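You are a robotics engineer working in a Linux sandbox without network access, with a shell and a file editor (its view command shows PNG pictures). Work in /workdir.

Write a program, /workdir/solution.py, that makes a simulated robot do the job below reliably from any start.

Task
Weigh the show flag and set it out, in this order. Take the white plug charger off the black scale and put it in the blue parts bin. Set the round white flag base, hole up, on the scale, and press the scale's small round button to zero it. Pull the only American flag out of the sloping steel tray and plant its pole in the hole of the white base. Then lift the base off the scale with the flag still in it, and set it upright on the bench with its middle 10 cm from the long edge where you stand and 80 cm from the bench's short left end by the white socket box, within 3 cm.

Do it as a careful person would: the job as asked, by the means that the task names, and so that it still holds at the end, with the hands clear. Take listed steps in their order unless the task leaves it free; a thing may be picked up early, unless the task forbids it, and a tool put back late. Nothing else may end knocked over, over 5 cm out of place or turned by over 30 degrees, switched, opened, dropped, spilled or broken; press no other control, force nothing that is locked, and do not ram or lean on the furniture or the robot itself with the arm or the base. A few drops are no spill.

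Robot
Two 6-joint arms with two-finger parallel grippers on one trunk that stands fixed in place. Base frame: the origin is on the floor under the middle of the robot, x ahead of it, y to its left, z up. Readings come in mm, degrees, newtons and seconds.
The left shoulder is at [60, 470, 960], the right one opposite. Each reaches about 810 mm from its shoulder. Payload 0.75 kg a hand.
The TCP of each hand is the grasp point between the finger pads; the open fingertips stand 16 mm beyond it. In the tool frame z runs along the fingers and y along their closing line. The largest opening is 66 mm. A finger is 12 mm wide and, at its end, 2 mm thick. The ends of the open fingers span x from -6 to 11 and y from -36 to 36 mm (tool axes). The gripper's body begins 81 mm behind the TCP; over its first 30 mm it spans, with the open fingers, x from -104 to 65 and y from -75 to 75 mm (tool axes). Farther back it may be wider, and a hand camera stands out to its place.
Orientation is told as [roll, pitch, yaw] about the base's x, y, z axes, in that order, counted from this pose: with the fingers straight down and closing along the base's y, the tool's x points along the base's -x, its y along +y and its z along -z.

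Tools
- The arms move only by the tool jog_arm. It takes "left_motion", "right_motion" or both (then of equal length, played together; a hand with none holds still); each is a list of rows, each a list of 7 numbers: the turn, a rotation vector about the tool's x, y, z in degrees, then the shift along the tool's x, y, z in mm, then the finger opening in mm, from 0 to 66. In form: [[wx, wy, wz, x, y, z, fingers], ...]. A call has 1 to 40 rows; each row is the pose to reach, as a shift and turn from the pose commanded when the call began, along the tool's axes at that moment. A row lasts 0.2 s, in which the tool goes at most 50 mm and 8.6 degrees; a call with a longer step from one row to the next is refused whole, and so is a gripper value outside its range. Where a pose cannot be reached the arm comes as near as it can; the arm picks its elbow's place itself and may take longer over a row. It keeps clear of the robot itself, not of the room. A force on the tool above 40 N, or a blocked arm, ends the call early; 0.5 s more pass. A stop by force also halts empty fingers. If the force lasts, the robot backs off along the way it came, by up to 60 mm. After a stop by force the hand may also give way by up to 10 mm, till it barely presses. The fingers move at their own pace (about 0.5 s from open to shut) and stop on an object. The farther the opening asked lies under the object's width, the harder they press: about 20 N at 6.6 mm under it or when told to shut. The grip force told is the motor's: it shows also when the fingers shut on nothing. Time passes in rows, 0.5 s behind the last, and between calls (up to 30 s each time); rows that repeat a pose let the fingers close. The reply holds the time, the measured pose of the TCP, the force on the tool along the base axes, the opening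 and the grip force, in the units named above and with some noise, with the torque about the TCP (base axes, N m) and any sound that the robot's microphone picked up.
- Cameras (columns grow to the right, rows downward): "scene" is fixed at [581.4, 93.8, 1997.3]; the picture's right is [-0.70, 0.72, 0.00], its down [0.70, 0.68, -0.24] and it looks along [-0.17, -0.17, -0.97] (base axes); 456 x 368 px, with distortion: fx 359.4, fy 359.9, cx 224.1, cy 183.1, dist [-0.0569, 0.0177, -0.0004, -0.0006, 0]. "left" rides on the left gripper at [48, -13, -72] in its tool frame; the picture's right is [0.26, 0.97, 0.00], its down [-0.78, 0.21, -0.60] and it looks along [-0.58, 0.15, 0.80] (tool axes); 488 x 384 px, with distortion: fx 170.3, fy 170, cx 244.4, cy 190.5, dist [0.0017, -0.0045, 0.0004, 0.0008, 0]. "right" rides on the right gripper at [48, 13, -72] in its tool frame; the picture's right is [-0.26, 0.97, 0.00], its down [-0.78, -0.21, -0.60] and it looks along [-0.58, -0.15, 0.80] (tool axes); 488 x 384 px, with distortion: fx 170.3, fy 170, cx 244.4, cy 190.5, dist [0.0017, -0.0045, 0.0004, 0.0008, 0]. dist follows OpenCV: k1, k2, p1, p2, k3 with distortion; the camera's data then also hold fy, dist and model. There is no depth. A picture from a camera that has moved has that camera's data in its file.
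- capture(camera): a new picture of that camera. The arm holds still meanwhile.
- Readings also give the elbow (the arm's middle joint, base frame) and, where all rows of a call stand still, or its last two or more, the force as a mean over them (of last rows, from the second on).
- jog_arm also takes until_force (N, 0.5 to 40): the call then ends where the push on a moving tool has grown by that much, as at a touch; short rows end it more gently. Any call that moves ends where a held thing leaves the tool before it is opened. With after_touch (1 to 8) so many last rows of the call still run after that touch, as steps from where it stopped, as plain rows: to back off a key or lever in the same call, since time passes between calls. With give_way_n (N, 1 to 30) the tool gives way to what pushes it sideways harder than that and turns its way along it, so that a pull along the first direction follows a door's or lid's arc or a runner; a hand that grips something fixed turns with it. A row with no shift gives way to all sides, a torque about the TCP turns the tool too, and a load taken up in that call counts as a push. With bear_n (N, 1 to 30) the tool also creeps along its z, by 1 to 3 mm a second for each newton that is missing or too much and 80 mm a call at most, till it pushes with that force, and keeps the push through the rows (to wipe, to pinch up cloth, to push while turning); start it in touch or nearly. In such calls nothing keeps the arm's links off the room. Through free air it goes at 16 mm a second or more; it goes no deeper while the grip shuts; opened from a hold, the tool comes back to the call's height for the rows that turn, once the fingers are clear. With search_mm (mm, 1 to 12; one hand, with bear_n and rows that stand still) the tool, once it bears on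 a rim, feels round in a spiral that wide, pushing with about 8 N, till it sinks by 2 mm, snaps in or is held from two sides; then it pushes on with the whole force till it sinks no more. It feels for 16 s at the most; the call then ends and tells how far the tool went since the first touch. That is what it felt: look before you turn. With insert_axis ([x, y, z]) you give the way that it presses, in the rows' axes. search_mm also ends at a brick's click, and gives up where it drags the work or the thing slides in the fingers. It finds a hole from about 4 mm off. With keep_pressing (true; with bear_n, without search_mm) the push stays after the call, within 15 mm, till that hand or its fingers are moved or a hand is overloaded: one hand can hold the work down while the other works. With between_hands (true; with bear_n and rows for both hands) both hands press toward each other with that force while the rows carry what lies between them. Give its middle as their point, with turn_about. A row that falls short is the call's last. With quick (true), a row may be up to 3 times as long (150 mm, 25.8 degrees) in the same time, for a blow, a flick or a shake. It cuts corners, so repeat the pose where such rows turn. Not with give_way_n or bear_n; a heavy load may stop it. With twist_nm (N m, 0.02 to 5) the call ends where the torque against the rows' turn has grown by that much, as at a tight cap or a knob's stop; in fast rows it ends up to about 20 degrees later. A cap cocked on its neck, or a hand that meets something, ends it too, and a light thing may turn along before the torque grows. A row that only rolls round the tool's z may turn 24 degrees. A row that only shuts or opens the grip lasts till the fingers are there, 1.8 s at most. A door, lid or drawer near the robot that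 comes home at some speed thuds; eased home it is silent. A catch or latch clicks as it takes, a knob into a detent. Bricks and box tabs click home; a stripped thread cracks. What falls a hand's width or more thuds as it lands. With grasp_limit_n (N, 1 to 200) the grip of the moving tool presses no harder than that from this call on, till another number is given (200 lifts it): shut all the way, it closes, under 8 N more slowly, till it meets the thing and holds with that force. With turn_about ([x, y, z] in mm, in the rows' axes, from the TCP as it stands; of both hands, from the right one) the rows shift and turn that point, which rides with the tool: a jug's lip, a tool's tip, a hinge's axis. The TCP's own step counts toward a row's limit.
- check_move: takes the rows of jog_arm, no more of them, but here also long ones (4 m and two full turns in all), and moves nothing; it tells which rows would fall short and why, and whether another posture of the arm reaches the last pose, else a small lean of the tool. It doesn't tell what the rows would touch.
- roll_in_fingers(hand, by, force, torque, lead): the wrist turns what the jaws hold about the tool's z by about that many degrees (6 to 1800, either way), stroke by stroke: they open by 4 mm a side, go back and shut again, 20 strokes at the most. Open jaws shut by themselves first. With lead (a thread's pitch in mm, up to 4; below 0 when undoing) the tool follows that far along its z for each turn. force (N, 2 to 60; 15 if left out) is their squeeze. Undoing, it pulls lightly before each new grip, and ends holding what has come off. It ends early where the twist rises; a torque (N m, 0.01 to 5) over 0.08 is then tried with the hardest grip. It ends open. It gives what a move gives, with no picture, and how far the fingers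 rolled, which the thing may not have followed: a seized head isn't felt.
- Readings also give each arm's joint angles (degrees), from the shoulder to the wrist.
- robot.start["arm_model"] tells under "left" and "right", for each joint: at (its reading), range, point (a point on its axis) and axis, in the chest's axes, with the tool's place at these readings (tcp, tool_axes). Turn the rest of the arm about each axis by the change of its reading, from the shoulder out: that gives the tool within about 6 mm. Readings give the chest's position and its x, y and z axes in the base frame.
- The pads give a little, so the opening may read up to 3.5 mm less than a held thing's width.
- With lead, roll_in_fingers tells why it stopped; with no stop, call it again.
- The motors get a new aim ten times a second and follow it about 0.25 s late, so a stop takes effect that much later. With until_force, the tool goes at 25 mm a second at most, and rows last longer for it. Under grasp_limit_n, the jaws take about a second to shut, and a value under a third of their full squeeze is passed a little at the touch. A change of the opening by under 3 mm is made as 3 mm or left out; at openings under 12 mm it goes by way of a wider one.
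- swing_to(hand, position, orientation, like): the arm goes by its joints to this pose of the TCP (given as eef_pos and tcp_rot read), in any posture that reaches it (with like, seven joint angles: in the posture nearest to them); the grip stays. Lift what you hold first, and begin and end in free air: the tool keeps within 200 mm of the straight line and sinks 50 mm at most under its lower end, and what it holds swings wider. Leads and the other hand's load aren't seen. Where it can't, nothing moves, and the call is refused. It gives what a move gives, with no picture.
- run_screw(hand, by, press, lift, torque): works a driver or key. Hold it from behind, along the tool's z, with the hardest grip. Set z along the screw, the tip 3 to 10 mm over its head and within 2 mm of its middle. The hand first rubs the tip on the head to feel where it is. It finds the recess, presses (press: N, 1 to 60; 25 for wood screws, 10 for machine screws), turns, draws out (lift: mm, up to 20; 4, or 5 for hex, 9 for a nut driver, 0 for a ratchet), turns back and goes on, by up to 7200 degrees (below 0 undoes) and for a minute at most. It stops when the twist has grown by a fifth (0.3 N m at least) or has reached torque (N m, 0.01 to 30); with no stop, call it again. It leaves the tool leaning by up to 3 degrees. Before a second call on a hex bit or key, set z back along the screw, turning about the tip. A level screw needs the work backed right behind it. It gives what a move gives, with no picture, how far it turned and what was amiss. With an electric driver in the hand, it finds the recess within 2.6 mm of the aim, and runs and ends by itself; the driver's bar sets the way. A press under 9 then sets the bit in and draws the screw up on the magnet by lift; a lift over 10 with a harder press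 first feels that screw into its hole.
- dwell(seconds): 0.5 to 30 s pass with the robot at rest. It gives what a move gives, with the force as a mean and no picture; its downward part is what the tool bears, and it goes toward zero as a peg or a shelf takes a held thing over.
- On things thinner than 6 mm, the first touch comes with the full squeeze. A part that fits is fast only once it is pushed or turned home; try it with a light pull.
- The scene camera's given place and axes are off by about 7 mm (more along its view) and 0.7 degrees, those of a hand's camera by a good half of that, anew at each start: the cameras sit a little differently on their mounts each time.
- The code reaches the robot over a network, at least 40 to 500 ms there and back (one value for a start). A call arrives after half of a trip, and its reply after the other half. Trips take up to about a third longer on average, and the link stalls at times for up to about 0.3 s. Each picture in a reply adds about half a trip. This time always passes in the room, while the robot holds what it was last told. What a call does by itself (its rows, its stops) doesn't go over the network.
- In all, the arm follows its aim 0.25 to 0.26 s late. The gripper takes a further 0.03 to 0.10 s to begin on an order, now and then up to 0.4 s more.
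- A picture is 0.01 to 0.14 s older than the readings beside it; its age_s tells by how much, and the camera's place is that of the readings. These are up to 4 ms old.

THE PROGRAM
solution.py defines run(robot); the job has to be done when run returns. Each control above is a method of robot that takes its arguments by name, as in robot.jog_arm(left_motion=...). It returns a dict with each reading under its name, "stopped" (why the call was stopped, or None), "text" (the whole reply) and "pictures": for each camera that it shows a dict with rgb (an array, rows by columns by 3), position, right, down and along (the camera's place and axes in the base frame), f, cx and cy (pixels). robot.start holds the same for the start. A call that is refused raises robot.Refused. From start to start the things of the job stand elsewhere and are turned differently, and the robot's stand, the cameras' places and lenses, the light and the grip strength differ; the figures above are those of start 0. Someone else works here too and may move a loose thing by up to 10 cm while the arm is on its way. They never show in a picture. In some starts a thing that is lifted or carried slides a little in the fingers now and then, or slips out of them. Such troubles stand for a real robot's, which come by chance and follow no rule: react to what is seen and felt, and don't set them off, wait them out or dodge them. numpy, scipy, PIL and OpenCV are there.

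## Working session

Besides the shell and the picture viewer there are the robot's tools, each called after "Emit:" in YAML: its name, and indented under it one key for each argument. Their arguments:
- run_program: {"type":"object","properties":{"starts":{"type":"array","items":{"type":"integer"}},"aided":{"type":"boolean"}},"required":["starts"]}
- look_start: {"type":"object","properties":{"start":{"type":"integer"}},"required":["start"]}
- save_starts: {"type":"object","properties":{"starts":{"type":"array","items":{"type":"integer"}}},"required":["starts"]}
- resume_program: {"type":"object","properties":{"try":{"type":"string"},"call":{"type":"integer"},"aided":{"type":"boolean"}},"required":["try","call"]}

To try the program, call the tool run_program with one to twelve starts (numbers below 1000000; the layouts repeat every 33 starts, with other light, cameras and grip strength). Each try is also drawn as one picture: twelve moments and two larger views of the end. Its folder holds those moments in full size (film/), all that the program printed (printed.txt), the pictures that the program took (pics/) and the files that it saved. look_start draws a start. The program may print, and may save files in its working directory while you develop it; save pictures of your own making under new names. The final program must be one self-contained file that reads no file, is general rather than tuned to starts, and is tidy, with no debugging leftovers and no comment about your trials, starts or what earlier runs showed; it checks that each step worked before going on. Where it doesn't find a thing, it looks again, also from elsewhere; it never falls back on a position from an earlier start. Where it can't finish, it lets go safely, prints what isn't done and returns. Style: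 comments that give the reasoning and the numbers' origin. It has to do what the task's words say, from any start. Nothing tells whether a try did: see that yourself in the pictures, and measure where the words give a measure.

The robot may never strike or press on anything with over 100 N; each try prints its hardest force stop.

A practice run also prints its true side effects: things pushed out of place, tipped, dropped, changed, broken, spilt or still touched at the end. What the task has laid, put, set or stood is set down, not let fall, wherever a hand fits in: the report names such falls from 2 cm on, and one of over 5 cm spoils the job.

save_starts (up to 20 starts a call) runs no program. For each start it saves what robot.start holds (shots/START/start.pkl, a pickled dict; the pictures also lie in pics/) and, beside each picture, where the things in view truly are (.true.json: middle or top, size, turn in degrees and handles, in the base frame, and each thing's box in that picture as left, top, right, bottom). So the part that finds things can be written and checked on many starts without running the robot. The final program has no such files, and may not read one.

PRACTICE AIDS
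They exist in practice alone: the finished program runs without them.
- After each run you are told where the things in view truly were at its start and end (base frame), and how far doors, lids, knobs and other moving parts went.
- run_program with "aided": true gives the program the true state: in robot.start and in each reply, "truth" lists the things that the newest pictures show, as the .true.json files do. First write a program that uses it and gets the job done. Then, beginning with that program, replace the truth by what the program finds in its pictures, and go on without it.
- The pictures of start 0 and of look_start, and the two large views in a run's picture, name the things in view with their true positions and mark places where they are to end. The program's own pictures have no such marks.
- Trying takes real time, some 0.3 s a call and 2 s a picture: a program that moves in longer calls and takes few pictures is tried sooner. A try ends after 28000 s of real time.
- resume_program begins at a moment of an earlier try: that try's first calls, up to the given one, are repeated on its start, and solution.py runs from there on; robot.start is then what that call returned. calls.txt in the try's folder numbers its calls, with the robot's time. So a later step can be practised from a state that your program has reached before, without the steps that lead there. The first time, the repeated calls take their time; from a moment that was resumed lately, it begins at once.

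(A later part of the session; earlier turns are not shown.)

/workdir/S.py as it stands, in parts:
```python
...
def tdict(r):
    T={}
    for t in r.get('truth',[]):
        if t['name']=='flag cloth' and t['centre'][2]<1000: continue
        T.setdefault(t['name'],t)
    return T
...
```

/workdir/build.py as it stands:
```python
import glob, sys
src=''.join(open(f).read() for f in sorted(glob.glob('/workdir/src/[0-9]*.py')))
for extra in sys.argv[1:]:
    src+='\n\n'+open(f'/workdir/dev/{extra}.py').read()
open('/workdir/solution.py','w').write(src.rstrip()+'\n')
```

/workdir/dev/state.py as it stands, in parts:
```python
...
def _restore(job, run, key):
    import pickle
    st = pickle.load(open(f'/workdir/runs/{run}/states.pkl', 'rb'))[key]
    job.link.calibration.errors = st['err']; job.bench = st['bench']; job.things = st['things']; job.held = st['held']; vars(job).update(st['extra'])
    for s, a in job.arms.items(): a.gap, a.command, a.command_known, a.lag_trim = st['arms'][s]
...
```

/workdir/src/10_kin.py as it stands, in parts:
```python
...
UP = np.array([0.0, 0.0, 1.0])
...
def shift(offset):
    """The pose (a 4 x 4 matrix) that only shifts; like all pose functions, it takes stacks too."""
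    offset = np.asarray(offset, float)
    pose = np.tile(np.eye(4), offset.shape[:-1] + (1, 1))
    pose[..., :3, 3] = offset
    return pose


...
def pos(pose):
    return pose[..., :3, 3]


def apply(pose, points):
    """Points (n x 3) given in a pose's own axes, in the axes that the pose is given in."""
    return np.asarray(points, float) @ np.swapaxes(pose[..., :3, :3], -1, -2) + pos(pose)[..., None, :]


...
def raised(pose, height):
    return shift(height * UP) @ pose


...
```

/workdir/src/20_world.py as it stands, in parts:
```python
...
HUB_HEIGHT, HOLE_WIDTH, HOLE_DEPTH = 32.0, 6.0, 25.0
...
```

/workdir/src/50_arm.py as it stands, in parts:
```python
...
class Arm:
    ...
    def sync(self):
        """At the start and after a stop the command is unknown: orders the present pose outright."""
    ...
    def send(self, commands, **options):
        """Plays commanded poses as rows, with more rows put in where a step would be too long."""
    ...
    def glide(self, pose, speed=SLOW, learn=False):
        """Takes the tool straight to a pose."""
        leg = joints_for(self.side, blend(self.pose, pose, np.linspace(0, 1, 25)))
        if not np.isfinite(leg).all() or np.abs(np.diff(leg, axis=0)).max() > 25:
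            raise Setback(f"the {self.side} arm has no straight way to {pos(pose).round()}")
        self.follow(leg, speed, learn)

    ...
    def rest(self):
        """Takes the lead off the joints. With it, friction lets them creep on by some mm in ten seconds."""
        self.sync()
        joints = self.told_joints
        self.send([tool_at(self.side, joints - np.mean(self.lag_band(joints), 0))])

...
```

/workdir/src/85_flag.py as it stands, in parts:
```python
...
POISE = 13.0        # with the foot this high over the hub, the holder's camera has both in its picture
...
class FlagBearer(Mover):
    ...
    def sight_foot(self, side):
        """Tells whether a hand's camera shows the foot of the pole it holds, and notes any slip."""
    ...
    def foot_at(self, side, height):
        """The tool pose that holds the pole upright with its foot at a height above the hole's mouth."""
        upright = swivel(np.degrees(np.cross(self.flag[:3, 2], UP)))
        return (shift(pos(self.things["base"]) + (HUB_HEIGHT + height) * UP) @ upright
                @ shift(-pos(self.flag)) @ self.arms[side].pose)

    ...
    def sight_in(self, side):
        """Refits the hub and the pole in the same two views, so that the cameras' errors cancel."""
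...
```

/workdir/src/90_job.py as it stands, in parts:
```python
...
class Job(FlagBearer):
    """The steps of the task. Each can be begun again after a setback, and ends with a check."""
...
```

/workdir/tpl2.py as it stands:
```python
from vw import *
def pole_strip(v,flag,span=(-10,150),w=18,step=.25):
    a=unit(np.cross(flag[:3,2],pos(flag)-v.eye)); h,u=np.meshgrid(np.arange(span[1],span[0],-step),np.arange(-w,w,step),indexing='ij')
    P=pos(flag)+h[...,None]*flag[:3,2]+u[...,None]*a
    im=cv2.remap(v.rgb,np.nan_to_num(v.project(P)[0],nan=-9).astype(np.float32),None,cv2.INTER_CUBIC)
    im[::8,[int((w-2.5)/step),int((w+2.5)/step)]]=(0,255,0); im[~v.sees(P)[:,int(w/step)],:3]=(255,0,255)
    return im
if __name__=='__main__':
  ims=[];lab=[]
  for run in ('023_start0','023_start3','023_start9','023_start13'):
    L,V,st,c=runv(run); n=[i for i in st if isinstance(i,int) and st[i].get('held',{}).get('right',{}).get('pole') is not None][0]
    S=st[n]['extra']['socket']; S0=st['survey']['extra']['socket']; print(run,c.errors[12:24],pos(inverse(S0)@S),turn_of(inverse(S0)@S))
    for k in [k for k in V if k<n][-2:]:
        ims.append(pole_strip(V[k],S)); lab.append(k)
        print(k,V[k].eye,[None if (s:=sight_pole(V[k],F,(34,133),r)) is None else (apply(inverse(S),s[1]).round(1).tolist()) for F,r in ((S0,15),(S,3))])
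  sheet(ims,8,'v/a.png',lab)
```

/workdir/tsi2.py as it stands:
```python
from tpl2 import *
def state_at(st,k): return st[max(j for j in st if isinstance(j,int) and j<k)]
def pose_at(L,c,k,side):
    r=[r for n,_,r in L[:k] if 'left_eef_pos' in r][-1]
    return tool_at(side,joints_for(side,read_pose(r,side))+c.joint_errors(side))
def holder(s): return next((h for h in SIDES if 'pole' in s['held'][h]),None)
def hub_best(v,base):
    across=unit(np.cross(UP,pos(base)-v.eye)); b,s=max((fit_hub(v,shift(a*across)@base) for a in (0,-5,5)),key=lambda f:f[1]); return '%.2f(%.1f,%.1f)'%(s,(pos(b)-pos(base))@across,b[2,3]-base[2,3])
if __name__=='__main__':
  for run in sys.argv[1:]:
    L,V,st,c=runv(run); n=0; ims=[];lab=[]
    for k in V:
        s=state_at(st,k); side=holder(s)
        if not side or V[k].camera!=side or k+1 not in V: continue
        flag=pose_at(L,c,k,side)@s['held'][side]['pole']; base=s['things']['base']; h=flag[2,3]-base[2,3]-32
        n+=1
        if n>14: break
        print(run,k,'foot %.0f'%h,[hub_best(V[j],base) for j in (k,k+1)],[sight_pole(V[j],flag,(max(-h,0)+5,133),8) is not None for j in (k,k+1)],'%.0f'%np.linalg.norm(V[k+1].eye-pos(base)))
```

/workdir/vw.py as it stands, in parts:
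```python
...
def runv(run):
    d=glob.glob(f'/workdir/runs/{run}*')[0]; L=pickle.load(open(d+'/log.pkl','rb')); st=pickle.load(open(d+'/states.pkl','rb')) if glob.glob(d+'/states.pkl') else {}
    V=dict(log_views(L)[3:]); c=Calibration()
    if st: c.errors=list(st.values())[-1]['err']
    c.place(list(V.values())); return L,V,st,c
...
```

```bash
cd /workdir && export OMP_NUM_THREADS=1 && cat tdeep.py S.py vw.py ed.py && ls runs | tail -12 && head -c 6000 runs/024_start13/printed.txt
```

```text
from tsi2 import *
for run in sys.argv[1:]:
    L,V,st,c=runv(run); n=0
    for k in V:
        if k-1 not in st: continue
        s=state_at(st,k); side=holder(s)
        if not side or V[k].camera!=side or k+1 not in V: continue
        flag=pose_at(L,c,k,side)@s['held'][side]['pole']; base=s['things']['base']; h=flag[2,3]-base[2,3]-32
        if h>-10: continue
        n+=1
        if n>5: break
        cnt=[int(V[j].sees(apply(flag,np.arange(-h+5,133,2.)[:,None]*UP)).sum()) for j in (k,k+1)]
        print(run,k,'foot %.0f'%h,'grip %.0f'%pos(inverse(s['held'][side]['pole']))[2],[hub_best(V[j],base) for j in (k,k+1)],[sight_pole(V[j],flag,(max(-h,0)+5,133),8) is not None for j in (k,k+1)],cnt)
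"""dev: load the source parts into one namespace"""
import glob
for _f in sorted(glob.glob('/workdir/src/[0-9]*.py')):
    exec(compile(open(_f).read(),_f,'exec'))
import common as C, pickle, time
from sheet import sheet
np.set_printoptions(precision=2,suppress=True,linewidth=200)
def true_things(T):
    """poses of the things from a truth dict name->entry"""
    o={}
    if 'demo bench' in T:
        b=T['demo bench']['top']; o['bench']=shift([b[0]-375,b[1]+685,790.])
    if 'kitchen scale pan' in T:
        t=T['kitchen scale pan']; o['scale']=shift([*t['top'][:2],790])@turn('z',t['yaw']+90)@shift([-18,0,0])
    if 'plug charger' in T:
        t=T['plug charger']; o['charger']=shift(np.array(t['centre'])-[0,0,12])@turn('z',t['yaw'])@shift([-8.5,0,0])
    if 'flag desk stand' in T:
        t=T['flag desk stand']; o['base']=shift(np.array(t['centre'])-[0,0,16])
    if 'parts bin' in T:
        t=T['parts bin']; o['bin']=shift([*t['centre'][:2],790])@turn('z',t['yaw']+90)
    return o
def layout(s):
    o=true_things(C.truth(s)); o['flag']=o['bench']@TRAY@shift([0,0,-SOCKET_DEPTH])@turn('z',-155); return o
def log_views(L):
    """(index, View) of all pictures in a log"""
    last=L[0][2]; V=[(0,View(c,p,last)) for c,p in last['pictures'].items()]
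    for i,(nm,k,r) in enumerate(L[1:],1):
        if nm=='capture': V.append((i,View(k['camera'],r['pictures'][k['camera']],last)))
        elif 'left_eef_pos' in r: last=r
    return V
def tdict(r):
    T={}
    for t in r.get('truth',[]):
        if t['name']=='flag cloth' and t['centre'][2]<1000: continue
        T.setdefault(t['name'],t)
    return T
def show(views,grid,out,cols=4,k=1):
    ims=[]
    for v in views:
        c=v.look_up(grid); im=np.nan_to_num(np.exp(c)-8).clip(0,255); im=(255*(im/255)**.7).astype(np.uint8)[::-1,::-1]
        ims.append(np.ascontiguousarray(cv2.resize(im,None,fx=k,fy=k,interpolation=cv2.INTER_CUBIC)))
    sheet(ims,cols,out)
from S import *
import sys,glob
def runv(run):
    d=glob.glob(f'/workdir/runs/{run}*')[0]; L=pickle.load(open(d+'/log.pkl','rb')); st=pickle.load(open(d+'/states.pkl','rb')) if glob.glob(d+'/states.pkl') else {}
    V=dict(log_views(L)[3:]); c=Calibration()
    if st: c.errors=list(st.values())[-1]['err']
    c.place(list(V.values())); return L,V,st,c
if __name__=='__main__':
    L,V,st,c=runv(sys.argv[1]); a,b=int(sys.argv[2]),int(sys.argv[3]); ks=[k for k in V if a<=k<=b]
    sheet([V[k].rgb for k in ks],4,'v/a.png',['%d %s'%(k,V[k].camera) for k in ks])
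class F:
    def __init__(s,p): s.p='/workdir/src/'+p; s.s=open(s.p).read()
    def __enter__(s): return s
    def __exit__(s,t,*a):
        if t is None: open(s.p,'w').write(s.s)
    def __call__(s,a,b):
        assert s.s.count(a)==1,(s.s.count(a),a)
        s.s=s.s.replace(a,b)
    def between(s,a,b,new):
        i=s.s.index(a); j=s.s.index(b,i) if b else len(s.s); s.s=s.s[:i]+new+s.s[j:]
019_start9
020_start0
021_start9
022_start9
023_start0
023_start13
023_start3
023_start9
024_start0
024_start13
024_start3
024_start9
Trying again: jog_arm was refused: 66.1 is not a number from 0 to 66.
== [61] survey
white 2226
== [81] charger_to_bin
   [90] STOP stopped in row 5 (right hand): the held thing left the tool; the commanded pose is now the measured one
Trying again: right arm: stopped in row 5 (right hand): the held thing left the tool; the commanded pose is now the measured one.
   look_for base
== [113] base_to_scale
   [120] heard: click
zero 0.6482329
zero 0.922677
== [127] zero_scale
   pull 0.1 0
   pull 4.9 0
   pull 8.0 0
   pull 12.2 0
   pull 16.4 0
   pull 21.1 0
   pull 26.8 0
   foot 1 -2.007884378280525
   foot 1 -0.4866275808659386

   sight base [1.   0.21] foot [ 0.75 -0.67] rise 1.4 hi -2.3 lean [-0.21 -0.3 ] dist 236 cross 74
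  0.4/11.8  1.5/7.3  0.4/3.7  1.2/-0.4  0.7/-0.5  0.7/-0.5
   sight base [ 0.6  -0.03] foot [-0.12  0.17] rise -0.0 hi -2.5 lean [ 0.61 -0.02] dist 235 cross 75
  1.0/5.3  0.8/1.5  1.8/-0.5  2.1/-0.6  2.2/-0.6
   sight base [0.42 0.12] foot [0.54 0.28] rise -0.4 hi -2.1 lean [ 0.08 -0.2 ] dist 235 cross 74
  1.2/4.4  1.1/0.1  1.7/-1.1  1.8/-1.1
   sight base [ 0.91 -0.22] foot [-0.13 -0.16] rise 0.0 hi -2.0 lean [ 0.16 -0.13] dist 236 cross 74
  1.4/4.5  0.9/1.1  0.9/-1.3  2.0/-1.0  2.0/-1.0
   sight base [0.74 1.  ] foot [-0.1   0.33] rise 0.1 hi -2.1 lean [0.18 0.06] dist 235 cross 74
  0.6/4.1  0.6/-0.4  1.6/-1.3  1.4/-1.2
   sight base [ 0.39 -0.86] foot [-0.63 -0.43] rise -0.1 hi -1.9 lean [ 0.64 -0.24] dist 236 cross 72
  2.2/4.8  0.9/-0.3  1.1/-1.0  2.1/-1.2   look_for base

   sight base [-0.51  0.58] foot [-0.21  0.47] rise 0.1 hi -2.1 lean [0.76 0.05] dist 287 cross 73
  0.5/6.5  1.1/1.4  0.8/-0.9  2.2/-1.1  2.5/-1.2
   sight base [1.79 2.22] foot [0.02 0.12] rise -0.0 hi -2.0 lean [-0.2  -0.22] dist 286 cross 73
  1.9/5.5  0.4/2.2  0.8/-1.0  1.9/-1.3  2.0/-1.3
   sight base [0.77 0.09] foot [ 0.09 -0.54] rise 0.1 hi -2.2 lean [ 0.45 -0.36] dist 286 cross 71
  1.2/5.9  1.0/2.0  0.7/-1.0  1.2/-1.1  2.4/-1.1
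   sight base [1.32 0.46] foot [0.07 0.01] rise 0.3 hi -2.4 lean [ 0.22 -0.05] dist 286 cross 70
  1.2/5.3  0.1/1.4  1.1/-0.9  2.1/-0.9  2.0/-0.9
   sight base [1.5  0.58] foot [ 0.48 -0.22] rise -0.5 hi -2.5 lean [-0.2  -0.35] dist 285 cross 69
  1.1/4.9  0.8/0.5  1.4/-1.2  1.5/-1.2  1.2/-1.2
   sight base [ 1.02 -0.06] foot [-0.83  0.17] rise 0.7 hi -2.2 lean [ 0.83 -0.14] dist 286 cross 68
  0.6/4.8  0.7/0.1  0.3/-0.6  1.1/-0.6   look_for base

   sight base [-0.42  0.4 ] foot [-0.06  0.26] rise -0.2 hi -2.3 lean [ 0.51 -0.06] dist 289 cross 69
  0.7/5.7  0.7/0.7  1.1/-0.9  1.9/-1.0  2.1/-0.8
   sight base [1.78 0.45] foot [-0.84 -0.34] rise 0.8 hi -2.3 lean [ 0.58 -0.23] dist 288 cross 70
  0.9/5.6  0.9/2.3  1.6/-2.6  1.0/-7.2  0.3/-11.9  1.2/-17.7  0.3/-24.1
   sight base [-2.31 -0.17] foot [0.59 0.04] rise -0.2 hi -2.3 lean [ 0.17 -0.01] dist 288 cross 67
  0.8/5.4  0.5/1.3  0.3/-0.3  0.6/-0.3  0.8/-0.3
   sight base [ 0.45 -0.84] foot [ 0.15 -0.02] rise -0.2 hi -2.4 lean [0.08 0.06] dist 289 cross 67
  0.1/5.5  1.0/1.0  0.3/-0.5  1.0/-0.6  1.1/-0.5
   sight base [1.3 0.1] foot [-0.18  0.  ] rise 0.3 hi -2.3 lean [0.85 0.03] dist 289 cross 67
  0.3/5.0  0.4/0.1  0.8/-0.3  1.5/-0.3
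   sight base [1.6  0.85] foot [ 0.13 -0.02] rise -0.4 hi -2.2 lean [-0.18  0.01] dist 289 cross 67
  1.1/5.0  0.9/0.8  0.2/-0.7  1.1/-0.7  1.2/-0.7   look_for base
Trying again: the pole does not go into the hole.
   foot 1 -2.546955080347662

   sight base [-0.8  0.1] foot [-0.48  0.11] rise 2.5 hi -2.0 lean [0.57 0.41] dist 291 cross 73
  0.6/11.0  0.9/7.5  1.5/4.1  0.8/0.0  1.3/-0.8  1.5/-0.8
   sight base [ 0.78 -0.13] foot [-0.21  0.62] rise -0.2 hi -1.8 lean [ 0.22 -0.43] dist 291 cross 74
  0.7/6.1  0.7/2.4  1.1/-1.0  0.9/-0.6  1.8/-1.0
   sight base [2.48 1.34] foot [-0.2  -0.08] rise -0.0 hi -2.0 lean [ 0.39 -0.29] dist 291 cross 74
  1.7/6.2  0.6/2.7  1.3/0.6  1.2/-2.6  1.3/-6.8  0.5/-11.9  0.8/-17.0  1.0/-21.6  1.1/-24.9
   sight base [-2.29 -1.16] foot [-0.17 -0.27] rise 0.2 hi -1.7 lean [ 0.22 -0.21] dist 291 cross 74
  0.5/8.7  1.2/4.9  2.1/0.9  0.8/-0.8  0.5/-1.0  1.0/-1.0
   sight base [0.9  1.25] foot [0.22 0.11] rise 0.3 hi -1.8 lean [0.33 0.23] dist 290 cross 74
  1.3/6.0  0.2/3.7  0.9/-0.0  0.6/-0.5  0.7/-0.5
   sight base [ 0.26 -0.62] foot [-0.36  0.1 ] rise -0.4 hi -1.6 lean [0.37 0.21] dist 291 cross 73
  0.7/6.0  0.6/3.6  0.5/-0.2  1.5/-1.0  1.3/-1.0   look_for base

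   sight base [-0.55  0.22] foot [ 0.21 -0.06] rise 0.5 hi -2.6 lean [ 0.48 -0.17] dist 288 cross 74
  1.4/6.5  1.0/2.2  0.9/-0.5  1.3/-0.6  1.0/-0.6
   sight base [0.55 1.04] foot [-0.25  0.29] rise -0.6 hi -2.0 lean [ 0.18 -0.25] dist 287 cross 74
  2.1/5.7  1.1/2.1  0.7/-0.8  1.1/-1.1  1.0/-1.1
   sight base [-0.02 -0.27] foot [-0.12 -0.25] rise 0.5 hi -2.1 lean [1.06 0.18] dist 288 cross 74
  1.6/6.9  1.3/2.7  1.1/-0.6  0.4/-0.6  0.8/-0.6
   sight base [0.66 0.44] foot [0.09 0.11] rise 0.1 hi -2.2 lean [ 0.25 -0.1 ] dist 288 cross 73
  1.4/6.2  0.6/2.7  0.8/-0.5  1.6/-0.6  1.4/-0.7
   sight base [1.56 0.11] foot [ 0.2  -0.17] rise -0.1 hi -2.0 lean [0.54 0.52] dist 288 cross 73
  1.0/8.6  1.0/4.8  0.7/2.3  0.4/0.2  1.3/-0.7  1.2/-0.8
   sight base [ 0.48 -0.24] foot [0.5  0.11] rise -0.2 hi -2.4 lean [-0.02 -0.35] dist 288 cross 72
  1.3/5.9  1.3/4.3  0.7/2.0  1.5/-0.6  1.5/-1.0  1.2/-1.2   look_for base

   sight base [-0.71 -0.02] foot [-0.85 -0.06] rise 0.5 hi -2.1 lean [0.87 0.17] dist 288 cross 73
  2.5/5.6  1.8/1.3  0.1/-1.1  0.8/-5.2  0.6/-9.6  1.3/-14.7  0.6/-19.2  1.2/-24.5
   sight base [-2.72 -1.8 ] foot [0.35 0.02] rise -0.2 hi -1.8 lean [0.21 0.22] dist 290 cross 72
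  0.7/6.7  0.6/2.2  0.1/-0.6  0.9/-0.6  1.2/-0.6
   sight base [1.27 0.64] foot [-0.44  0.07] rise 0.1 hi -2.2 lean [ 0.7  -0.19] dist 289 cross 75
  1.0/6.5  1.0/3.6  1.4/-0.1  0.9/-0.7  1.7/-0.6
   sight base [ 1.42 -0.19] foot [-0.69  0.  ] rise 0.0 hi -2.1 lean [ 0.52 -0.13] dist 289 cross 73
  0.6/6.0  0.9/1.9  0.4/-1.9  0.3/-5.6  0.9/-10.6  0.9/-15.7  0.9/-20.4  1.7/-24.8
   sight base [-0.84 -2.2
```

```bash
cd /workdir && cat src/30_view.py src/40_calib.py
```

```text
# ---------------------------------------------------------------------------------------------
# Pictures
# ---------------------------------------------------------------------------------------------

def read_joints(reply, side):
    """The six joint angles as the motors tell them; the reading has a dummy in third place."""
    return np.delete(np.array(reply[side + "_joint angles"], float), 2) * SENSE[side]


def read_pose(reply, side):
    """The tool's pose as the motors tell it."""
    pose = shift(reply[side + "_eef_pos"])
    pose[:3, :3] = Rotation.from_euler("xyz", reply[side + "_tcp_rot"], degrees=True).as_matrix()
    return pose @ aim(0, 0)


class View:
    """One picture with its camera's data, and which of its pixels the robot itself hides."""

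    def __init__(self, camera, picture, reply):
        self.camera = camera
        self.rgb = np.asarray(picture["rgb"], np.uint8)
        self.log_rgb = np.log(self.rgb.astype(np.float32) + 8)     # in which the light's level cancels
        self.focal = np.array([picture["f"], picture.get("fy", picture["f"])], float)
        self.centre = np.array([picture["cx"], picture["cy"]], float)
        self.distortion = np.array(picture.get("dist", np.zeros(5)), float)
        self.told_pose = shift(picture["position"])
        self.told_pose[:3, :3] = Rotation.from_matrix(
            np.array([picture["right"], picture["down"], picture["along"]], float).T).as_matrix()
        self.pose = self.told_pose
        self.joints = read_joints(reply, camera) if camera in SIDES else None
        self.free_depth = np.full(self.rgb.shape[:2], np.inf, np.float32)
        for side in SIDES:
            if side == camera:
                self._hide_fingers(read_pose(reply, side), reply[side + "_finger_gap"])
            else:
                self.hide_balls(arm_balls(side, read_joints(reply, side), reply[side + "_finger_gap"]))

    @property
    def eye(self):
        return pos(self.pose)

    def hide_balls(self, balls, margin=6):
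        pixels, depths = self.project(balls[:, :3])
        for k in np.argsort(-depths):
            if depths[k] > 2 * balls[k, 3] and np.isfinite(pixels[k]).all():
                radius = self.focal[0] * (balls[k, 3] + margin) / depths[k]
                cv2.circle(self.free_depth, pixels[k].astype(int).tolist(), int(radius) + 1, float(depths[k]), -1)

    def _hide_fingers(self, tool, gap):
        # Each row: z, the span in x and the thickness of a finger, with 3 mm for the camera's error.
        sections = ((19, (-8, 12), 5), (-52, (-16, 34), 20))
        for sense in (-1, 1):
            corners = [[x, sense * (gap / 2 + y), z] for z, xs, thick in sections for x in xs for y in (-2, thick)]
            seen = apply(inverse(self.pose) @ tool, corners)
            outline = self.centre + self.focal * seen[:, :2] / np.maximum(seen[:, 2:], 1)
            cv2.fillConvexPoly(self.free_depth, cv2.convexHull(outline.astype(np.int32)), 0.0)

    def project(self, points):
        """Pixels and depths of points; NaN pixels for what is behind or far beside the camera."""
        seen = (np.asarray(points, float) - self.eye) @ self.pose[:3, :3]
        depth = seen[..., 2]
        x, y = (seen[..., k] / np.maximum(depth, 1e-3) for k in (0, 1))
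        r2 = np.where((depth > 5) & (x * x + y * y < 4), x * x + y * y, np.nan)
        k1, k2, p1, p2, k3 = self.distortion
        radial = 1 + r2 * (k1 + r2 * (k2 + r2 * k3))
        bent = np.stack([x * radial + 2 * p1 * x * y + p2 * (r2 + 2 * x * x),
                         y * radial + p1 * (r2 + 2 * y * y) + 2 * p2 * x * y], -1)
        return self.centre + self.focal * bent, depth

    def sample(self, image, pixels, outside=np.nan):
        """The image's values at pixels (a two-dimensional array of them)."""
        places = np.nan_to_num(pixels, nan=-9).astype(np.float32)
        return cv2.remap(image, places, None, cv2.INTER_LINEAR, borderValue=(outside,) * 4)

    def sees(self, points):
        """Which points lie in the picture and are not hidden by the robot."""
        pixels, depth = self.project(points)
        column, row = np.moveaxis(np.nan_to_num(pixels, nan=-9).round().astype(int), -1, 0)
        height, width = self.free_depth.shape
        inside = (column > 1) & (column < width - 2) & (row > 1) & (row < height - 2)
        return inside & (depth < self.free_depth[row * inside, column * inside])

    def look_up(self, points):
        """The log colours at a two-dimensional array of points; NaN where they are not seen."""
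        colours = self.sample(self.log_rgb, self.project(points)[0])
        colours[~self.sees(points)] = np.nan
        return colours

    def bearings(self, points):
        """Unit vectors toward points, in the camera's own axes."""
        return unit((points - self.eye) @ self.pose[:3, :3])


def level_grid(x, y, z, step):
    """The points of a level rectangle; looked up in a view they give a picture as from above."""
    xs, ys = np.meshgrid(np.arange(x[0], x[1], step), np.arange(y[0], y[1], step), indexing="ij")
    return np.stack([xs, ys, np.full_like(xs, z)], -1)


def lightness(log_rgb):
    return log_rgb.mean(-1)


def brightness(log_rgb):
    """Unlike lightness, it leaves a blurred edge where it is."""
    return np.exp(log_rgb).mean(-1) / 90


def blueness(log_rgb):
    return log_rgb[..., 2] - log_rgb[..., 0]


def yellowness(log_rgb):
    """High for the flag's wooden pole, but not for its red stripes."""
    return log_rgb[..., 1] - log_rgb[..., 2]


def find_bench(views, play):
    """The pose of the bench's near left corner, or None; play is how far the views may be off.

    Its sides show as a step from the brown top to white edging and, but for the near side where
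    the frame may show, on to blue floor. The bench stands square to the robot.
    """
    step = 2.5
    grid = level_grid((150, 1350), (-1300, 1150), BENCH_TOP, step)
    colours = np.array([view.look_up(grid) for view in views])
    light, blue = lightness(colours), blueness(colours)
    sides = []
    for axis, inward in ((1, 1), (1, -1), (2, -1), (2, 1)):         # near, far, left, right
        def inside(image, distance):
            return np.roll(image, -inward * round(distance / step), axis)
        edging = np.minimum(inside(light, 2.5) - inside(light, 10), inside(light, 2.5) - inside(light, -5) + 0.3)
        floor = inside(blue, -5) - inside(blue, 10)
        brown = np.abs(inside(blue, 10) - inside(blue, 30)) + np.abs(inside(light, 10) - inside(light, 30)) < 0.25
        line = np.nan_to_num(np.clip(edging / 0.4, 0, 1) + np.clip(floor / 0.5 - 0.2, 0, 1)) * brown
        sides.append(np.cumsum(line.max(0), 2 - axis) * step)
    deep, long = np.round(BENCH_SIZE / step).astype(int)
    i, j = np.meshgrid(np.arange(grid.shape[0] - deep), np.arange(long, grid.shape[1]), indexing="ij")
    near = sides[0][i, j] - sides[0][i, j - long * 2 // 3]          # the tray hides the rest
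    far = sides[1][i + deep, j] - sides[1][i + deep, j - long]
    left = sides[2][i + deep, j] - sides[2][i, j]
    right = sides[3][i + deep, j - long] - sides[3][i + deep * 2 // 5, j - long]
    # The near and left sides set the corner; their opposites need to fit only within the play.
    size = 2 * round(play / step) + 1
    far, right = (0.6 * maximum_filter(side, size) + 0.1 * side for side in (far, right))
    best = np.unravel_index(np.argmax(near + far + left + right), i.shape)
    if min(near[best] + far[best], left[best] + right[best]) < 100:
        return None
    return shift(grid[i[best], j[best]])


# ---------------------------------------------------------------------------------------------
# Calibration: the motors' zeros are off by up to a few degrees, and the cameras sit a little askew
# ---------------------------------------------------------------------------------------------

class Calibration:
    """The errors of the joints' zeros and of the cameras' mounts, found from overlapping pictures."""

    # Per arm: six joints, then its camera's turn and shift. Last the scene camera's turn and shift.
    # The spreads follow the robot's description.
    SPREAD = np.r_[np.tile([0.7, 0.4, 0.4, 3, 3, 3, 0.35, 0.35, 0.35, 3, 3, 6], 2), [0.7] * 3, 7, 7, 15]

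    def __init__(self):
        self.errors = np.zeros(len(self.SPREAD))

    def joint_errors(self, side, errors=None):
        return (self.errors if errors is None else errors)[12 * SIDES.index(side):][:6]

    def camera_poses(self, views, errors=None):
        errors = self.errors if errors is None else errors
        poses = np.array([view.told_pose for view in views])
        for camera, start in (("left", 6), ("right", 18), ("scene", 24)):
            own = [k for k, view in enumerate(views) if view.camera == camera]
            if own and camera in SIDES:
                joints = np.array([views[k].joints for k in own])
                true = tool_at(camera, joints + self.joint_errors(camera, errors))
                poses[own] = true @ inverse(tool_at(camera, joints)) @ poses[own]
            poses[own] = poses[own] @ shift(errors[start + 3:start + 6]) @ swivel(errors[start:start + 3])
        return poses

    def place(self, views):
        for view, pose in zip(views, self.camera_poses(views)):
            view.pose = pose

    def solve(self, views, bench):
        """Fits the errors to the views; tells how far, in mm, the views then still disagree."""
        x, y = pos(bench)[:2]
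        area = (x - 40, x + 620), (y - 1180, y - 150)
        pairs = self._match_corners(views, area)
        if len(pairs) < 60:
            return np.inf
        for scale in (10, 3, 1):
            self._fit(views, lambda poses: self._ray_misses(poses, pairs), scale)
        misses = np.abs(self._ray_misses(self.camera_poses(views), pairs))
        good = pairs[misses < 3]
        for search in (6, 3):
            marks = self._match_grain(views, area, search)
            self._fit(views, lambda poses: np.r_[0.5 * self._ray_misses(poses, good),
                                                 self._mark_misses(poses, marks)], 1)
        return np.median(np.abs(self._ray_misses(self.camera_poses(views), pairs)))

    def _fit(self, views, misses, scale):
        def residuals(errors):
            miss = misses(self.camera_poses(views, errors)) / scale
            return np.r_[np.sign(miss) * np.sqrt(np.log1p(miss * miss)), errors / self.SPREAD]  # Cauchy's loss

        self.errors = least_squares(residuals, self.errors, x_scale=self.SPREAD, max_nfev=25).x
        self.place(views)

    @staticmethod
    def _match_corners(views, area):
        """SIFT features that two views share: rows of both views' numbers and both bearings.

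        Seen as from above, all views have one scale and heading, which makes matching easy.
        """
        step = 1.5
        grid = level_grid(*area, BENCH_TOP + 15, step)
        sift, found = cv2.SIFT_create(contrastThreshold=0.02), []
        for view in views:
            grey = view.sample(cv2.cvtColor(view.rgb, cv2.COLOR_RGB2GRAY), view.project(grid)[0], 0)
            keys, codes = sift.detectAndCompute(grey, cv2.erode(np.uint8(view.sees(grid)), np.ones((9, 9))))
            points = np.array([grid[0, 0] + [key.pt[1] * step, key.pt[0] * step, 0] for key in keys])
            found.append((points, np.array([key.angle for key in keys]), codes))
        pairs = []
        for a, b in itertools.combinations(range(len(views)), 2):
            (points_a, angles_a, codes_a), (points_b, angles_b, codes_b) = found[a], found[b]
            if min(len(points_a), len(points_b)) < 3:
                continue
            for best, second in cv2.BFMatcher().knnMatch(codes_a, codes_b, k=2):
                i, j = best.queryIdx, best.trainIdx
                if (best.distance < 0.7 * second.distance and abs(wrap(angles_a[i] - angles_b[j])) < 25
                        and np.linalg.norm(points_a[i] - points_b[j]) < 90):
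                    pairs.append([a, b, *views[a].bearings(points_a[i]), *views[b].bearings(points_b[j])])
        return np.array(pairs)

    @staticmethod
    def _ray_misses(poses, pairs):
        """By how much the two rays to each shared feature miss each other."""
        a, b = poses[pairs[:, 0].astype(int)], poses[pairs[:, 1].astype(int)]
        across = np.cross(np.einsum("nij,nj->ni", a[:, :3, :3], pairs[:, 2:5]),
                          np.einsum("nij,nj->ni", b[:, :3, :3], pairs[:, 5:8]))
        return ((pos(b) - pos(a)) * across).sum(1) / np.maximum(np.linalg.norm(across, axis=1), 0.15)

    @staticmethod
    def _match_grain(views, area, search):
        """Patches of the bench top's faint mottle in several views: patch number, view, bearing.

        They are known to lie at the bench's height, which the features on other things are not.
        """
        step, half = 1.5, 14
        grid = level_grid(*area, BENCH_TOP, step)
        grains, bare, sharpness = [], [], []
        for view in views:
            colours = view.look_up(grid)
            blur = np.linalg.norm(grid - view.eye, axis=-1) ** 2 / (view.eye[2] - BENCH_TOP)
            plain = bare_bench(colours) & (blur < 750)
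            weight = cv2.erode(np.uint8(plain), np.ones((5, 5))).astype(np.float32)
            light = np.nan_to_num(lightness(colours)) * weight
            fine, coarse = (cv2.GaussianBlur(light, (0, 0), s) / (cv2.GaussianBlur(weight, (0, 0), s) + 1e-4)
                            for s in (1.3, 7))
            grains.append((fine - coarse) * weight)
            bare.append(cv2.blur(weight, (2 * half + 5,) * 2) > 0.97)
            sharpness.append(-blur)
        marks, edge = [], half + search + 1
        places = itertools.product(range(edge, grid.shape[0] - edge, 18), range(edge, grid.shape[1] - edge, 18))
        for number, (i, j) in enumerate(places):
            seen = [k for k in range(len(views)) if bare[k][i, j]]
            if len(seen) < 2:
                continue
            model = grains[max(seen, key=lambda k: sharpness[k][i, j])][i - half:i + half + 1, j - half:j + half + 1]
            for k in seen:
                fit = cv2.matchTemplate(grains[k][i - edge:i + edge + 1, j - edge:j + edge + 1], model,
                                        cv2.TM_CCOEFF_NORMED)
                a, b = np.unravel_index(fit.argmax(), fit.shape)
                if fit[a, b] > 0.6 and min(a, b) > 0 and max(a, b) < len(fit) - 1:
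                    offset = np.array([summit(fit[:, b], a), summit(fit[a], b), search + 1]) - search - 1
                    marks.append([number, k, *views[k].bearings(grid[i, j] + step * offset)])
        return np.reshape(marks, (-1, 5))

    @staticmethod
    def _mark_misses(poses, marks):
        """How far each view puts a patch from where the views put it on average."""
        cameras, numbers = poses[marks[:, 1].astype(int)], marks[:, 0].astype(int)
        rays = np.einsum("nij,nj->ni", cameras[:, :3, :3], marks[:, 2:])
        spots = pos(cameras) + rays * (BENCH_TOP - pos(cameras)[:, 2:]) / rays[:, 2:]
        counts = np.bincount(numbers)[numbers]
        return np.concatenate([spots[:, k] - np.bincount(numbers, spots[:, k])[numbers] / counts for k in (0, 1)])


def summit(values, index):
    """Where the parabola through a peak of sampled values and its two neighbours has its top."""
    before, top, after = values[index - 1:index + 2]
    return index + 0.5 * (before - after) / min(before - 2 * top + after, -1e-9)


def bare_bench(colours):
    """Which cells of a picture from above show nothing but the bench's top, its commonest colour."""
    light, blue = (cv2.GaussianBlur(image, (0, 0), 1.2) for image in (lightness(colours), blueness(colours)))
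    slope = np.hypot(*np.gradient(light))
    smooth = slope < 0.02
    if not smooth.any():
        return smooth
    brown = smooth & (blue < np.percentile(blue[smooth], 40) + 0.1)
    return smooth & (np.abs(light - np.median(light[brown])) < 0.45) & (np.abs(blue - np.median(blue[brown])) < 0.08)
```

```bash
cd /workdir && export OMP_NUM_THREADS=1 && cat tsi2.py tsi.py; grep -l search_mm dev/*.py *.py runs/*/calls.txt 2>/dev/null | head; python - <<'E'
from vw import *
L,V,st,c=runv('024_start13')
k=[k for k in V if k>170][0]
print(L[k][2].keys())
for t in L[k][2]['truth']: print(t)
E
```

```text
from tpl2 import *
def state_at(st,k): return st[max(j for j in st if isinstance(j,int) and j<k)]
def pose_at(L,c,k,side):
    r=[r for n,_,r in L[:k] if 'left_eef_pos' in r][-1]
    return tool_at(side,joints_for(side,read_pose(r,side))+c.joint_errors(side))
def holder(s): return next((h for h in SIDES if 'pole' in s['held'][h]),None)
def hub_best(v,base):
    across=unit(np.cross(UP,pos(base)-v.eye)); b,s=max((fit_hub(v,shift(a*across)@base) for a in (0,-5,5)),key=lambda f:f[1]); return '%.2f(%.1f,%.1f)'%(s,(pos(b)-pos(base))@across,b[2,3]-base[2,3])
if __name__=='__main__':
  for run in sys.argv[1:]:
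    L,V,st,c=runv(run); n=0; ims=[];lab=[]
    for k in V:
        s=state_at(st,k); side=holder(s)
        if not side or V[k].camera!=side or k+1 not in V: continue
        flag=pose_at(L,c,k,side)@s['held'][side]['pole']; base=s['things']['base']; h=flag[2,3]-base[2,3]-32
        n+=1
        if n>14: break
        print(run,k,'foot %.0f'%h,[hub_best(V[j],base) for j in (k,k+1)],[sight_pole(V[j],flag,(max(-h,0)+5,133),8) is not None for j in (k,k+1)],'%.0f'%np.linalg.norm(V[k+1].eye-pos(base)))
from th import *
from tsi2 import state_at,pose_at,holder,hub_best
def sight_sheet(run,ks,out='v/a.png'):
    L,V,st,c=runv(run); ims=[];lab=[]
    for k0 in ks:
      s=st[min(j for j in st if isinstance(j,int) and j>=k0+1)]; side=holder(s)
      flag=pose_at(L,c,k0,side)@s['held'][side]['pole']; base=s['things']['base']
      for k in (k0,k0+1):
        v=V[k]; im,px=side_view(v,base,38,(-15,85),.25); print(k,hub_best(v,base),end=' ')
        a=unit(np.cross(UP,pos(base)-v.eye))
        for sg in (-1,1):
            for p in px(apply(flag,np.arange(0,140,6)[:,None]*UP)+sg*2.5*a): cv2.circle(im,p.round().astype(int).tolist(),1,(0,255,0),-1)
        b=max((fit_hub(v,shift(d*a)@base) for d in (0,-5,5)),key=lambda f:f[1])[0]
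        for part in (slab(71,71,35.5,0,6),np.vstack([slab(26,26,13,7),slab(19,19,9.5,32)]),slab(6,6,3,32)):
            for p in px(silhouette(apply(b,part),v.eye,24)[0]): cv2.circle(im,p.round().astype(int).tolist(),1,(255,0,0),-1)
        ims.append(im); lab.append(k)
    sheet(ims,4,out,lab)
if __name__=='__main__': sight_sheet(sys.argv[1],[int(a) for a in sys.argv[2:]])
dict_keys(['stopped', 'text', 'taken', 'truth', 'pictures'])
{'name': 'plug charger', 'centre': [381.0, -23.0, 817.0], 'size': [62.0, 36.0, 24.0], 'yaw': 91.0, 'tilt': 11, 'foot_top_z': [799.0, 836.0]}
{'name': 'parts bin', 'centre': [380.0, -31.0, 822.0], 'size': [100.0, 150.0, 65.0], 'yaw': -90.0, 'tilt': 0, 'foot_top_z': [790.0, 855.0], 'handles': [[308.0, -31.0, 822.0]]}
{'name': 'flag desk stand', 'centre': [459.0, -181.0, 824.0], 'size': [72.0, 72.0, 32.0], 'yaw': 72.0, 'tilt': 0, 'foot_top_z': [808.0, 840.0]}
{'name': 'kitchen scale pan', 'top': [458.0, -181.0, 808.0], 'size': [146.0, 140.0], 'yaw': -90.0}
{'name': 'kitchen scale tare button', 'centre': [354.0, -236.0, 809.0], 'handles': [[354.0, -236.0, 811.0]], 'moves': 'slides', 'axis': [0.0, 0.0, -1.0], 'now': -0.0, 'shut_open': [0.0, 2.0]}
{'name': 'small american flag', 'centre': [458.0, -182.0, 989.0], 'size': [8.0, 8.0, 278.0], 'yaw': 42.0, 'tilt': 1, 'foot_top_z': [850.0, 1128.0]}
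{'name': "white stand's hole", 'top': [459.0, -181.0, 815.0], 'size': [6.0, 6.0], 'yaw': 72.0}
{'name': 'demo bench', 'top': [660.0, -290.0, 790.0], 'size': [1360.0, 740.0], 'yaw': 90.0}
{'name': 'kitchen scale', 'centre': [440.0, -181.0, 799.0], 'size': [170.0, 220.0, 18.0], 'yaw': -90.0, 'tilt': 0, 'foot_top_z': [790.0, 808.0]}
{'name': 'flag cloth', 'centre': [492.0, -214.0, 1023.0], 'corners': [[454.0, -275.0, 992.0], [524.0, -256.0, 962.0], [520.0, -178.0, 997.0], [469.0, -173.0, 1002.0]], 'top_z': 1103.0, 'own_corners': [[462.0, -179.0, 1002.0], [534.0, -247.0, 951.0], [454.0, -275.0, 992.0], [463.0, -180.0, 1103.0]], 'lies_open': 0.48}
{'name': 'washer', 'centre': [405.0, -53.0, 795.0], 'size': [24.0, 24.0, 3.0], 'yaw': 0.0, 'tilt': 0, 'foot_top_z': [794.0, 797.0]}
{'name': 'bolt', 'centre': [380.0, -16.0, 803.0], 'size': [58.0, 20.0, 17.0], 'yaw': 0.0, 'tilt': 0, 'foot_top_z': [794.0, 811.0]}
{'name': 'nut', 'centre': [359.0, -54.0, 798.0], 'size': [19.0, 16.0, 8.0], 'yaw': 0.0, 'tilt': 0, 'foot_top_z': [794.0, 802.0]}
{'name': 'sponge bowl', 'centre': [360.0, 125.0, 815.0], 'size': [154.0, 150.0, 51.0], 'yaw': 90.0, 'tilt': 0, 'foot_top_z': [790.0, 841.0]}
{'name': 'locating pin', 'centre': [702.0, -253.0, 845.0], 'size': [5.0, 5.0, 97.0], 'yaw': 90.0, 'tilt': 0, 'foot_top_z': [796.0, 893.0]}
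{'name': 'locating pin', 'centre': [702.0, -271.0, 845.0], 'size': [5.0, 5.0, 97.0], 'yaw': 90.0, 'tilt': 0, 'foot_top_z': [796.0, 893.0]}
```

```bash
cd /workdir && export OMP_NUM_THREADS=1 && cat dev/t8.py dev/t7.py; python - <<'E'
from tsi2 import *
for run in ('024_start13','024_start3'):
    L,V,st,c=runv(run); n=0
    for k in V:
        if k-1 not in st: continue
        s=state_at(st,k); side=holder(s)
        if not side or V[k].camera!=side or k+1 not in V: continue
        flag=pose_at(L,c,k,side)@s['held'][side]['pole']; base=s['things']['base']; h=flag[2,3]-base[2,3]-32
        s2=st.get(k+1); 
        T=tdict(L[k][2]); T2=tdict(L[k+1][2]); T={**T2,**T}
        if 'small american flag' not in T or 'flag desk stand' not in T: continue
        f2=pose_at(L,c,k,side)@s2['held'][side]['pole'] if holder(s2) else flag
        n+=1
        if n>14: break
        print(run,k,side,'h %.1f'%h,'est foot-base',(pos(f2)-pos(s2['things']['base']))[:2],'est mid-base',(apply(f2,[139*UP])[0]-pos(s2['things']['base']))[:2],'true mid-base',(np.array(T['small american flag']['centre'])-T['flag desk stand']['centre'])[:2],T['flag desk stand']['centre'],T['small american flag']['tilt'])
E
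```

```text
def run(robot):
    job = Job(robot); _restore(job, '021_start9', 'sighted'); self = job; side = 'right'; arm = self.arms[side]
    off = lambda: pos(self.flag) - pos(self.things['base']) - HUB_HEIGHT * UP
    rng = np.random.default_rng(0); print(arm.joints, arm.lag_trim)
    for trial in range(9):
        gain = (0.6, 1.0, None)[trial % 3]
        arm.glide(shift([*rng.normal(0, 1.2, 2), 0]) @ self.foot_at(side, 40)); arm.rest()
        arm.glide(self.foot_at(side, 35)); print(gain, off().round(1), end=' ')
        for k in range(6):
            o = off()
            if gain: arm.send([shift([-gain * o[0], -gain * o[1], -3]) @ arm.command])
            else: arm.glide(shift([-o[0], -o[1], -3]) @ arm.pose)
            print(off().round(1), end=' ')
        print()
def run(robot):
    job = Job(robot); _restore(job, '019_start9', 'zero_scale'); self = job; side = 'right'
    self.socket = self.things['pole']
    self.grip_in_socket(); _mark(job, 'gripped'); self.draw_out(); _mark(job, 'drawn')
    self.poise_pole(side); arm = self.arms[side]
    eye = apply(arm.pose, [CAMERA_BALL[side][:3]])[0]
    stand, _ = next(self.viewpoints(OTHER[side], pos(self.things["base"]) + 45 * UP, 70, (40, 52, 64), 20, [eye, eye]))
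    self.travel(OTHER[side], stand, 25); self.arms[OTHER[side]].rest()
    for k in range(3): self.sight_in(side); arm.rest()
    _mark(job, 'sighted')
    off = lambda: pos(self.flag) - pos(self.things['base']) - HUB_HEIGHT * UP
    for trial in range(4):
        arm.glide(self.foot_at(side, 45)); arm.rest()
        arm.glide(self.foot_at(side, 40)); print('aim', off())
        last = off()
        for k in range(8):
            arm.send([raised(arm.command, -2.5 if trial < 2 else -4)]); print('   ', off() - last, end=''); last = off()
            if last[2] < 12: break
        print()
024_start13 158 right h 14.4 est foot-base [-1.52  1.01] est mid-base [-2.03  0.28] true mid-base [-3.  0.] [458.0, -181.0, 824.0] 0
024_start13 168 right h 10.4 est foot-base [-1.69 -1.49] est mid-base [-0.21 -1.53] true mid-base [ 0. -1.] [458.0, -181.0, 824.0] 1
024_start13 177 right h 9.9 est foot-base [-0.26 -0.87] est mid-base [-0.06 -1.35] true mid-base [-1. -1.] [459.0, -181.0, 824.0] 1
024_start13 185 right h 10.3 est foot-base [-1.13 -0.84] est mid-base [-0.75 -1.15] true mid-base [-2. -1.] [460.0, -181.0, 824.0] 1
024_start13 194 right h 9.1 est foot-base [-1.94 -1.61] est mid-base [-1.49 -1.47] true mid-base [-2. -1.] [461.0, -181.0, 824.0] 1
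024_start13 202 right h 10.3 est foot-base [-1.97 -0.39] est mid-base [-0.42 -0.96] true mid-base [-1.  0.] [461.0, -181.0, 824.0] 1
024_start13 215 right h 11.5 est foot-base [-2.14 -1.18] est mid-base [-0.29 -1.05] true mid-base [-1.  0.] [463.0, -180.0, 824.0] 1
024_start13 224 right h 11.3 est foot-base [-2.12 -3.02] est mid-base [-2.61 -3.55] true mid-base [-3. -3.] [465.0, -178.0, 824.0] 0
024_start13 233 right h 10.4 est foot-base [-1.46 -0.97] est mid-base [-0.38 -1.84] true mid-base [-1. -1.] [466.0, -178.0, 824.0] 1
024_start13 242 right h 10.1 est foot-base [-1.72 -0.89] est mid-base [-1.19 -1.01] true mid-base [-2. -1.] [467.0, -177.0, 824.0] 1
024_start13 251 right h 10.5 est foot-base [-1.46 -1.01] est mid-base [-1.95 -1.85] true mid-base [-1. -1.] [468.0, -177.0, 824.0] 1
024_start13 260 right h 9.4 est foot-base [-3.34  0.19] est mid-base [-1.33 -0.16] true mid-base [-1.  1.] [469.0, -177.0, 824.0] 1
024_start13 272 right h 10.3 est foot-base [-2.51 -0.69] est mid-base [-1.26 -0.83] true mid-base [-2.  0.] [470.0, -176.0, 824.0] 1
024_start13 281 right h 10.5 est foot-base [-2.5 -1.4] est mid-base [-1.1  -1.96] true mid-base [-2. -1.] [472.0, -176.0, 824.0] 1
024_start3 183 left h 12.0 est foot-base [ 3.2  -1.49] est mid-base [2.4  0.98] true mid-base [2. 0.] [510.0, 174.0, 824.0] 0
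024_start3 192 left h 9.5 est foot-base [ 1.69 -0.47] est mid-base [3.41 0.21] true mid-base [ 2. -1.] [509.0, 173.0, 824.0] 1
024_start3 203 left h -23.3 est foot-base [ 0.72 -0.17] est mid-base [-0.08  0.98] true mid-base [-1.  0.] [509.0, 173.0, 824.0] 1
024_start3 207 left h 10.8 est foot-base [-0.5 -1.1] est mid-base [-2.23  0.03] true mid-base [-1. -2.] [510.0, 172.0, 824.0] 0
024_start3 221 left h -24.1 est foot-base [-0.   -0.33] est mid-base [-0.52  0.29] true mid-base [ 0. -1.] [510.0, 171.0, 824.0] 0
024_start3 225 left h 11.0 est foot-base [ 1.53 -1.21] est mid-base [ 4.82 -1.79] true mid-base [ 3. -3.] [510.0, 172.0, 824.0] 1
024_start3 238 left h -22.3 est foot-base [ 2.44 -2.08] est mid-base [0.9  0.68] true mid-base [-3.  1.] [512.0, 170.0, 824.0] 1
024_start3 242 left h 10.3 est foot-base [-1.11 -0.33] est mid-base [-0.79  0.89] true mid-base [-3.  0.] [511.0, 170.0, 824.0] 1
024_start3 262 left h -23.1 est foot-base [ 2.85 -2.39] est mid-base [0.29 1.22] true mid-base [-5.  2.] [514.0, 167.0, 824.0] 2
024_start3 266 left h 6.9 est foot-base [-0.08  0.28] est mid-base [-0.14 -2.98] true mid-base [-1. -4.] [511.0, 172.0, 824.0] 2
024_start3 279 left h 8.6 est foot-base [1.09 0.17] est mid-base [ 0.89 -2.47] true mid-base [ 2. -2.] [511.0, 172.0, 824.0] 1
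024_start3 289 left h -22.7 est foot-base [ 0.04 -0.24] est mid-base [-0.15  0.31] true mid-base [0. 2.] [512.0, 171.0, 824.0] 1
024_start3 293 left h 10.5 est foot-base [ 0.99 -0.87] est mid-base [ 1.91 -0.99] true mid-base [2. 1.] [511.0, 171.0, 824.0] 1
024_start3 306 left h -22.5 est foot-base [ 1.25 -1.73] est mid-base [ 0.26 -1.07] true mid-base [-1.  3.] [512.0, 169.0, 824.0] 1
```

```bash
cd /workdir && cat > dev/t9.py <<'E'
def run(robot):
    job = Job(robot); _restore(job, '024_start13', 159); self = job; side = 'right'; arm = self.arms[side]
    off = lambda: (pos(self.flag) - pos(self.things['base']) - HUB_HEIGHT * UP).round(1)
    rng = np.random.default_rng(0)
    for trial in range(6):
        print('trial', trial, self.sight_in(side), off())
        err = 1.8 * np.array([np.cos(trial * 2.1), np.sin(trial * 2.1), 0]) * (trial > 0)
        for h in (6, 2.5):
            arm.glide(shift(err) @ self.foot_at(side, h))
        print('before', off())
        down = -UP @ arm.command[:3, :3]
        t0 = self.link.reply['t']
        try:
            arm.send([arm.command] * 12, bear_n=(4 if trial % 2 else 8), insert_axis=down.tolist(), search_mm=3)
        except Setback as s: print('setback', s)
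        arm.command_known = False
        print('after', off(), 't %.1f' % (self.link.reply['t'] - t0), 'width', arm.width)
        arm.sync()
        print(self.sight_in(side), off())
        T = {t['name']: t for t in self.link.robot.log[-1][2]['truth']}
        print('true', T.get('small american flag', {}).get('centre'), T.get('small american flag', {}).get('foot_top_z'), T.get('flag desk stand', {}).get('centre'))
        arm.glide(raised(arm.pose, POISE - off()[2])); arm.rest(); self.sight_foot(side)
E
python build.py state t9 log
```

```text
(no output)
```

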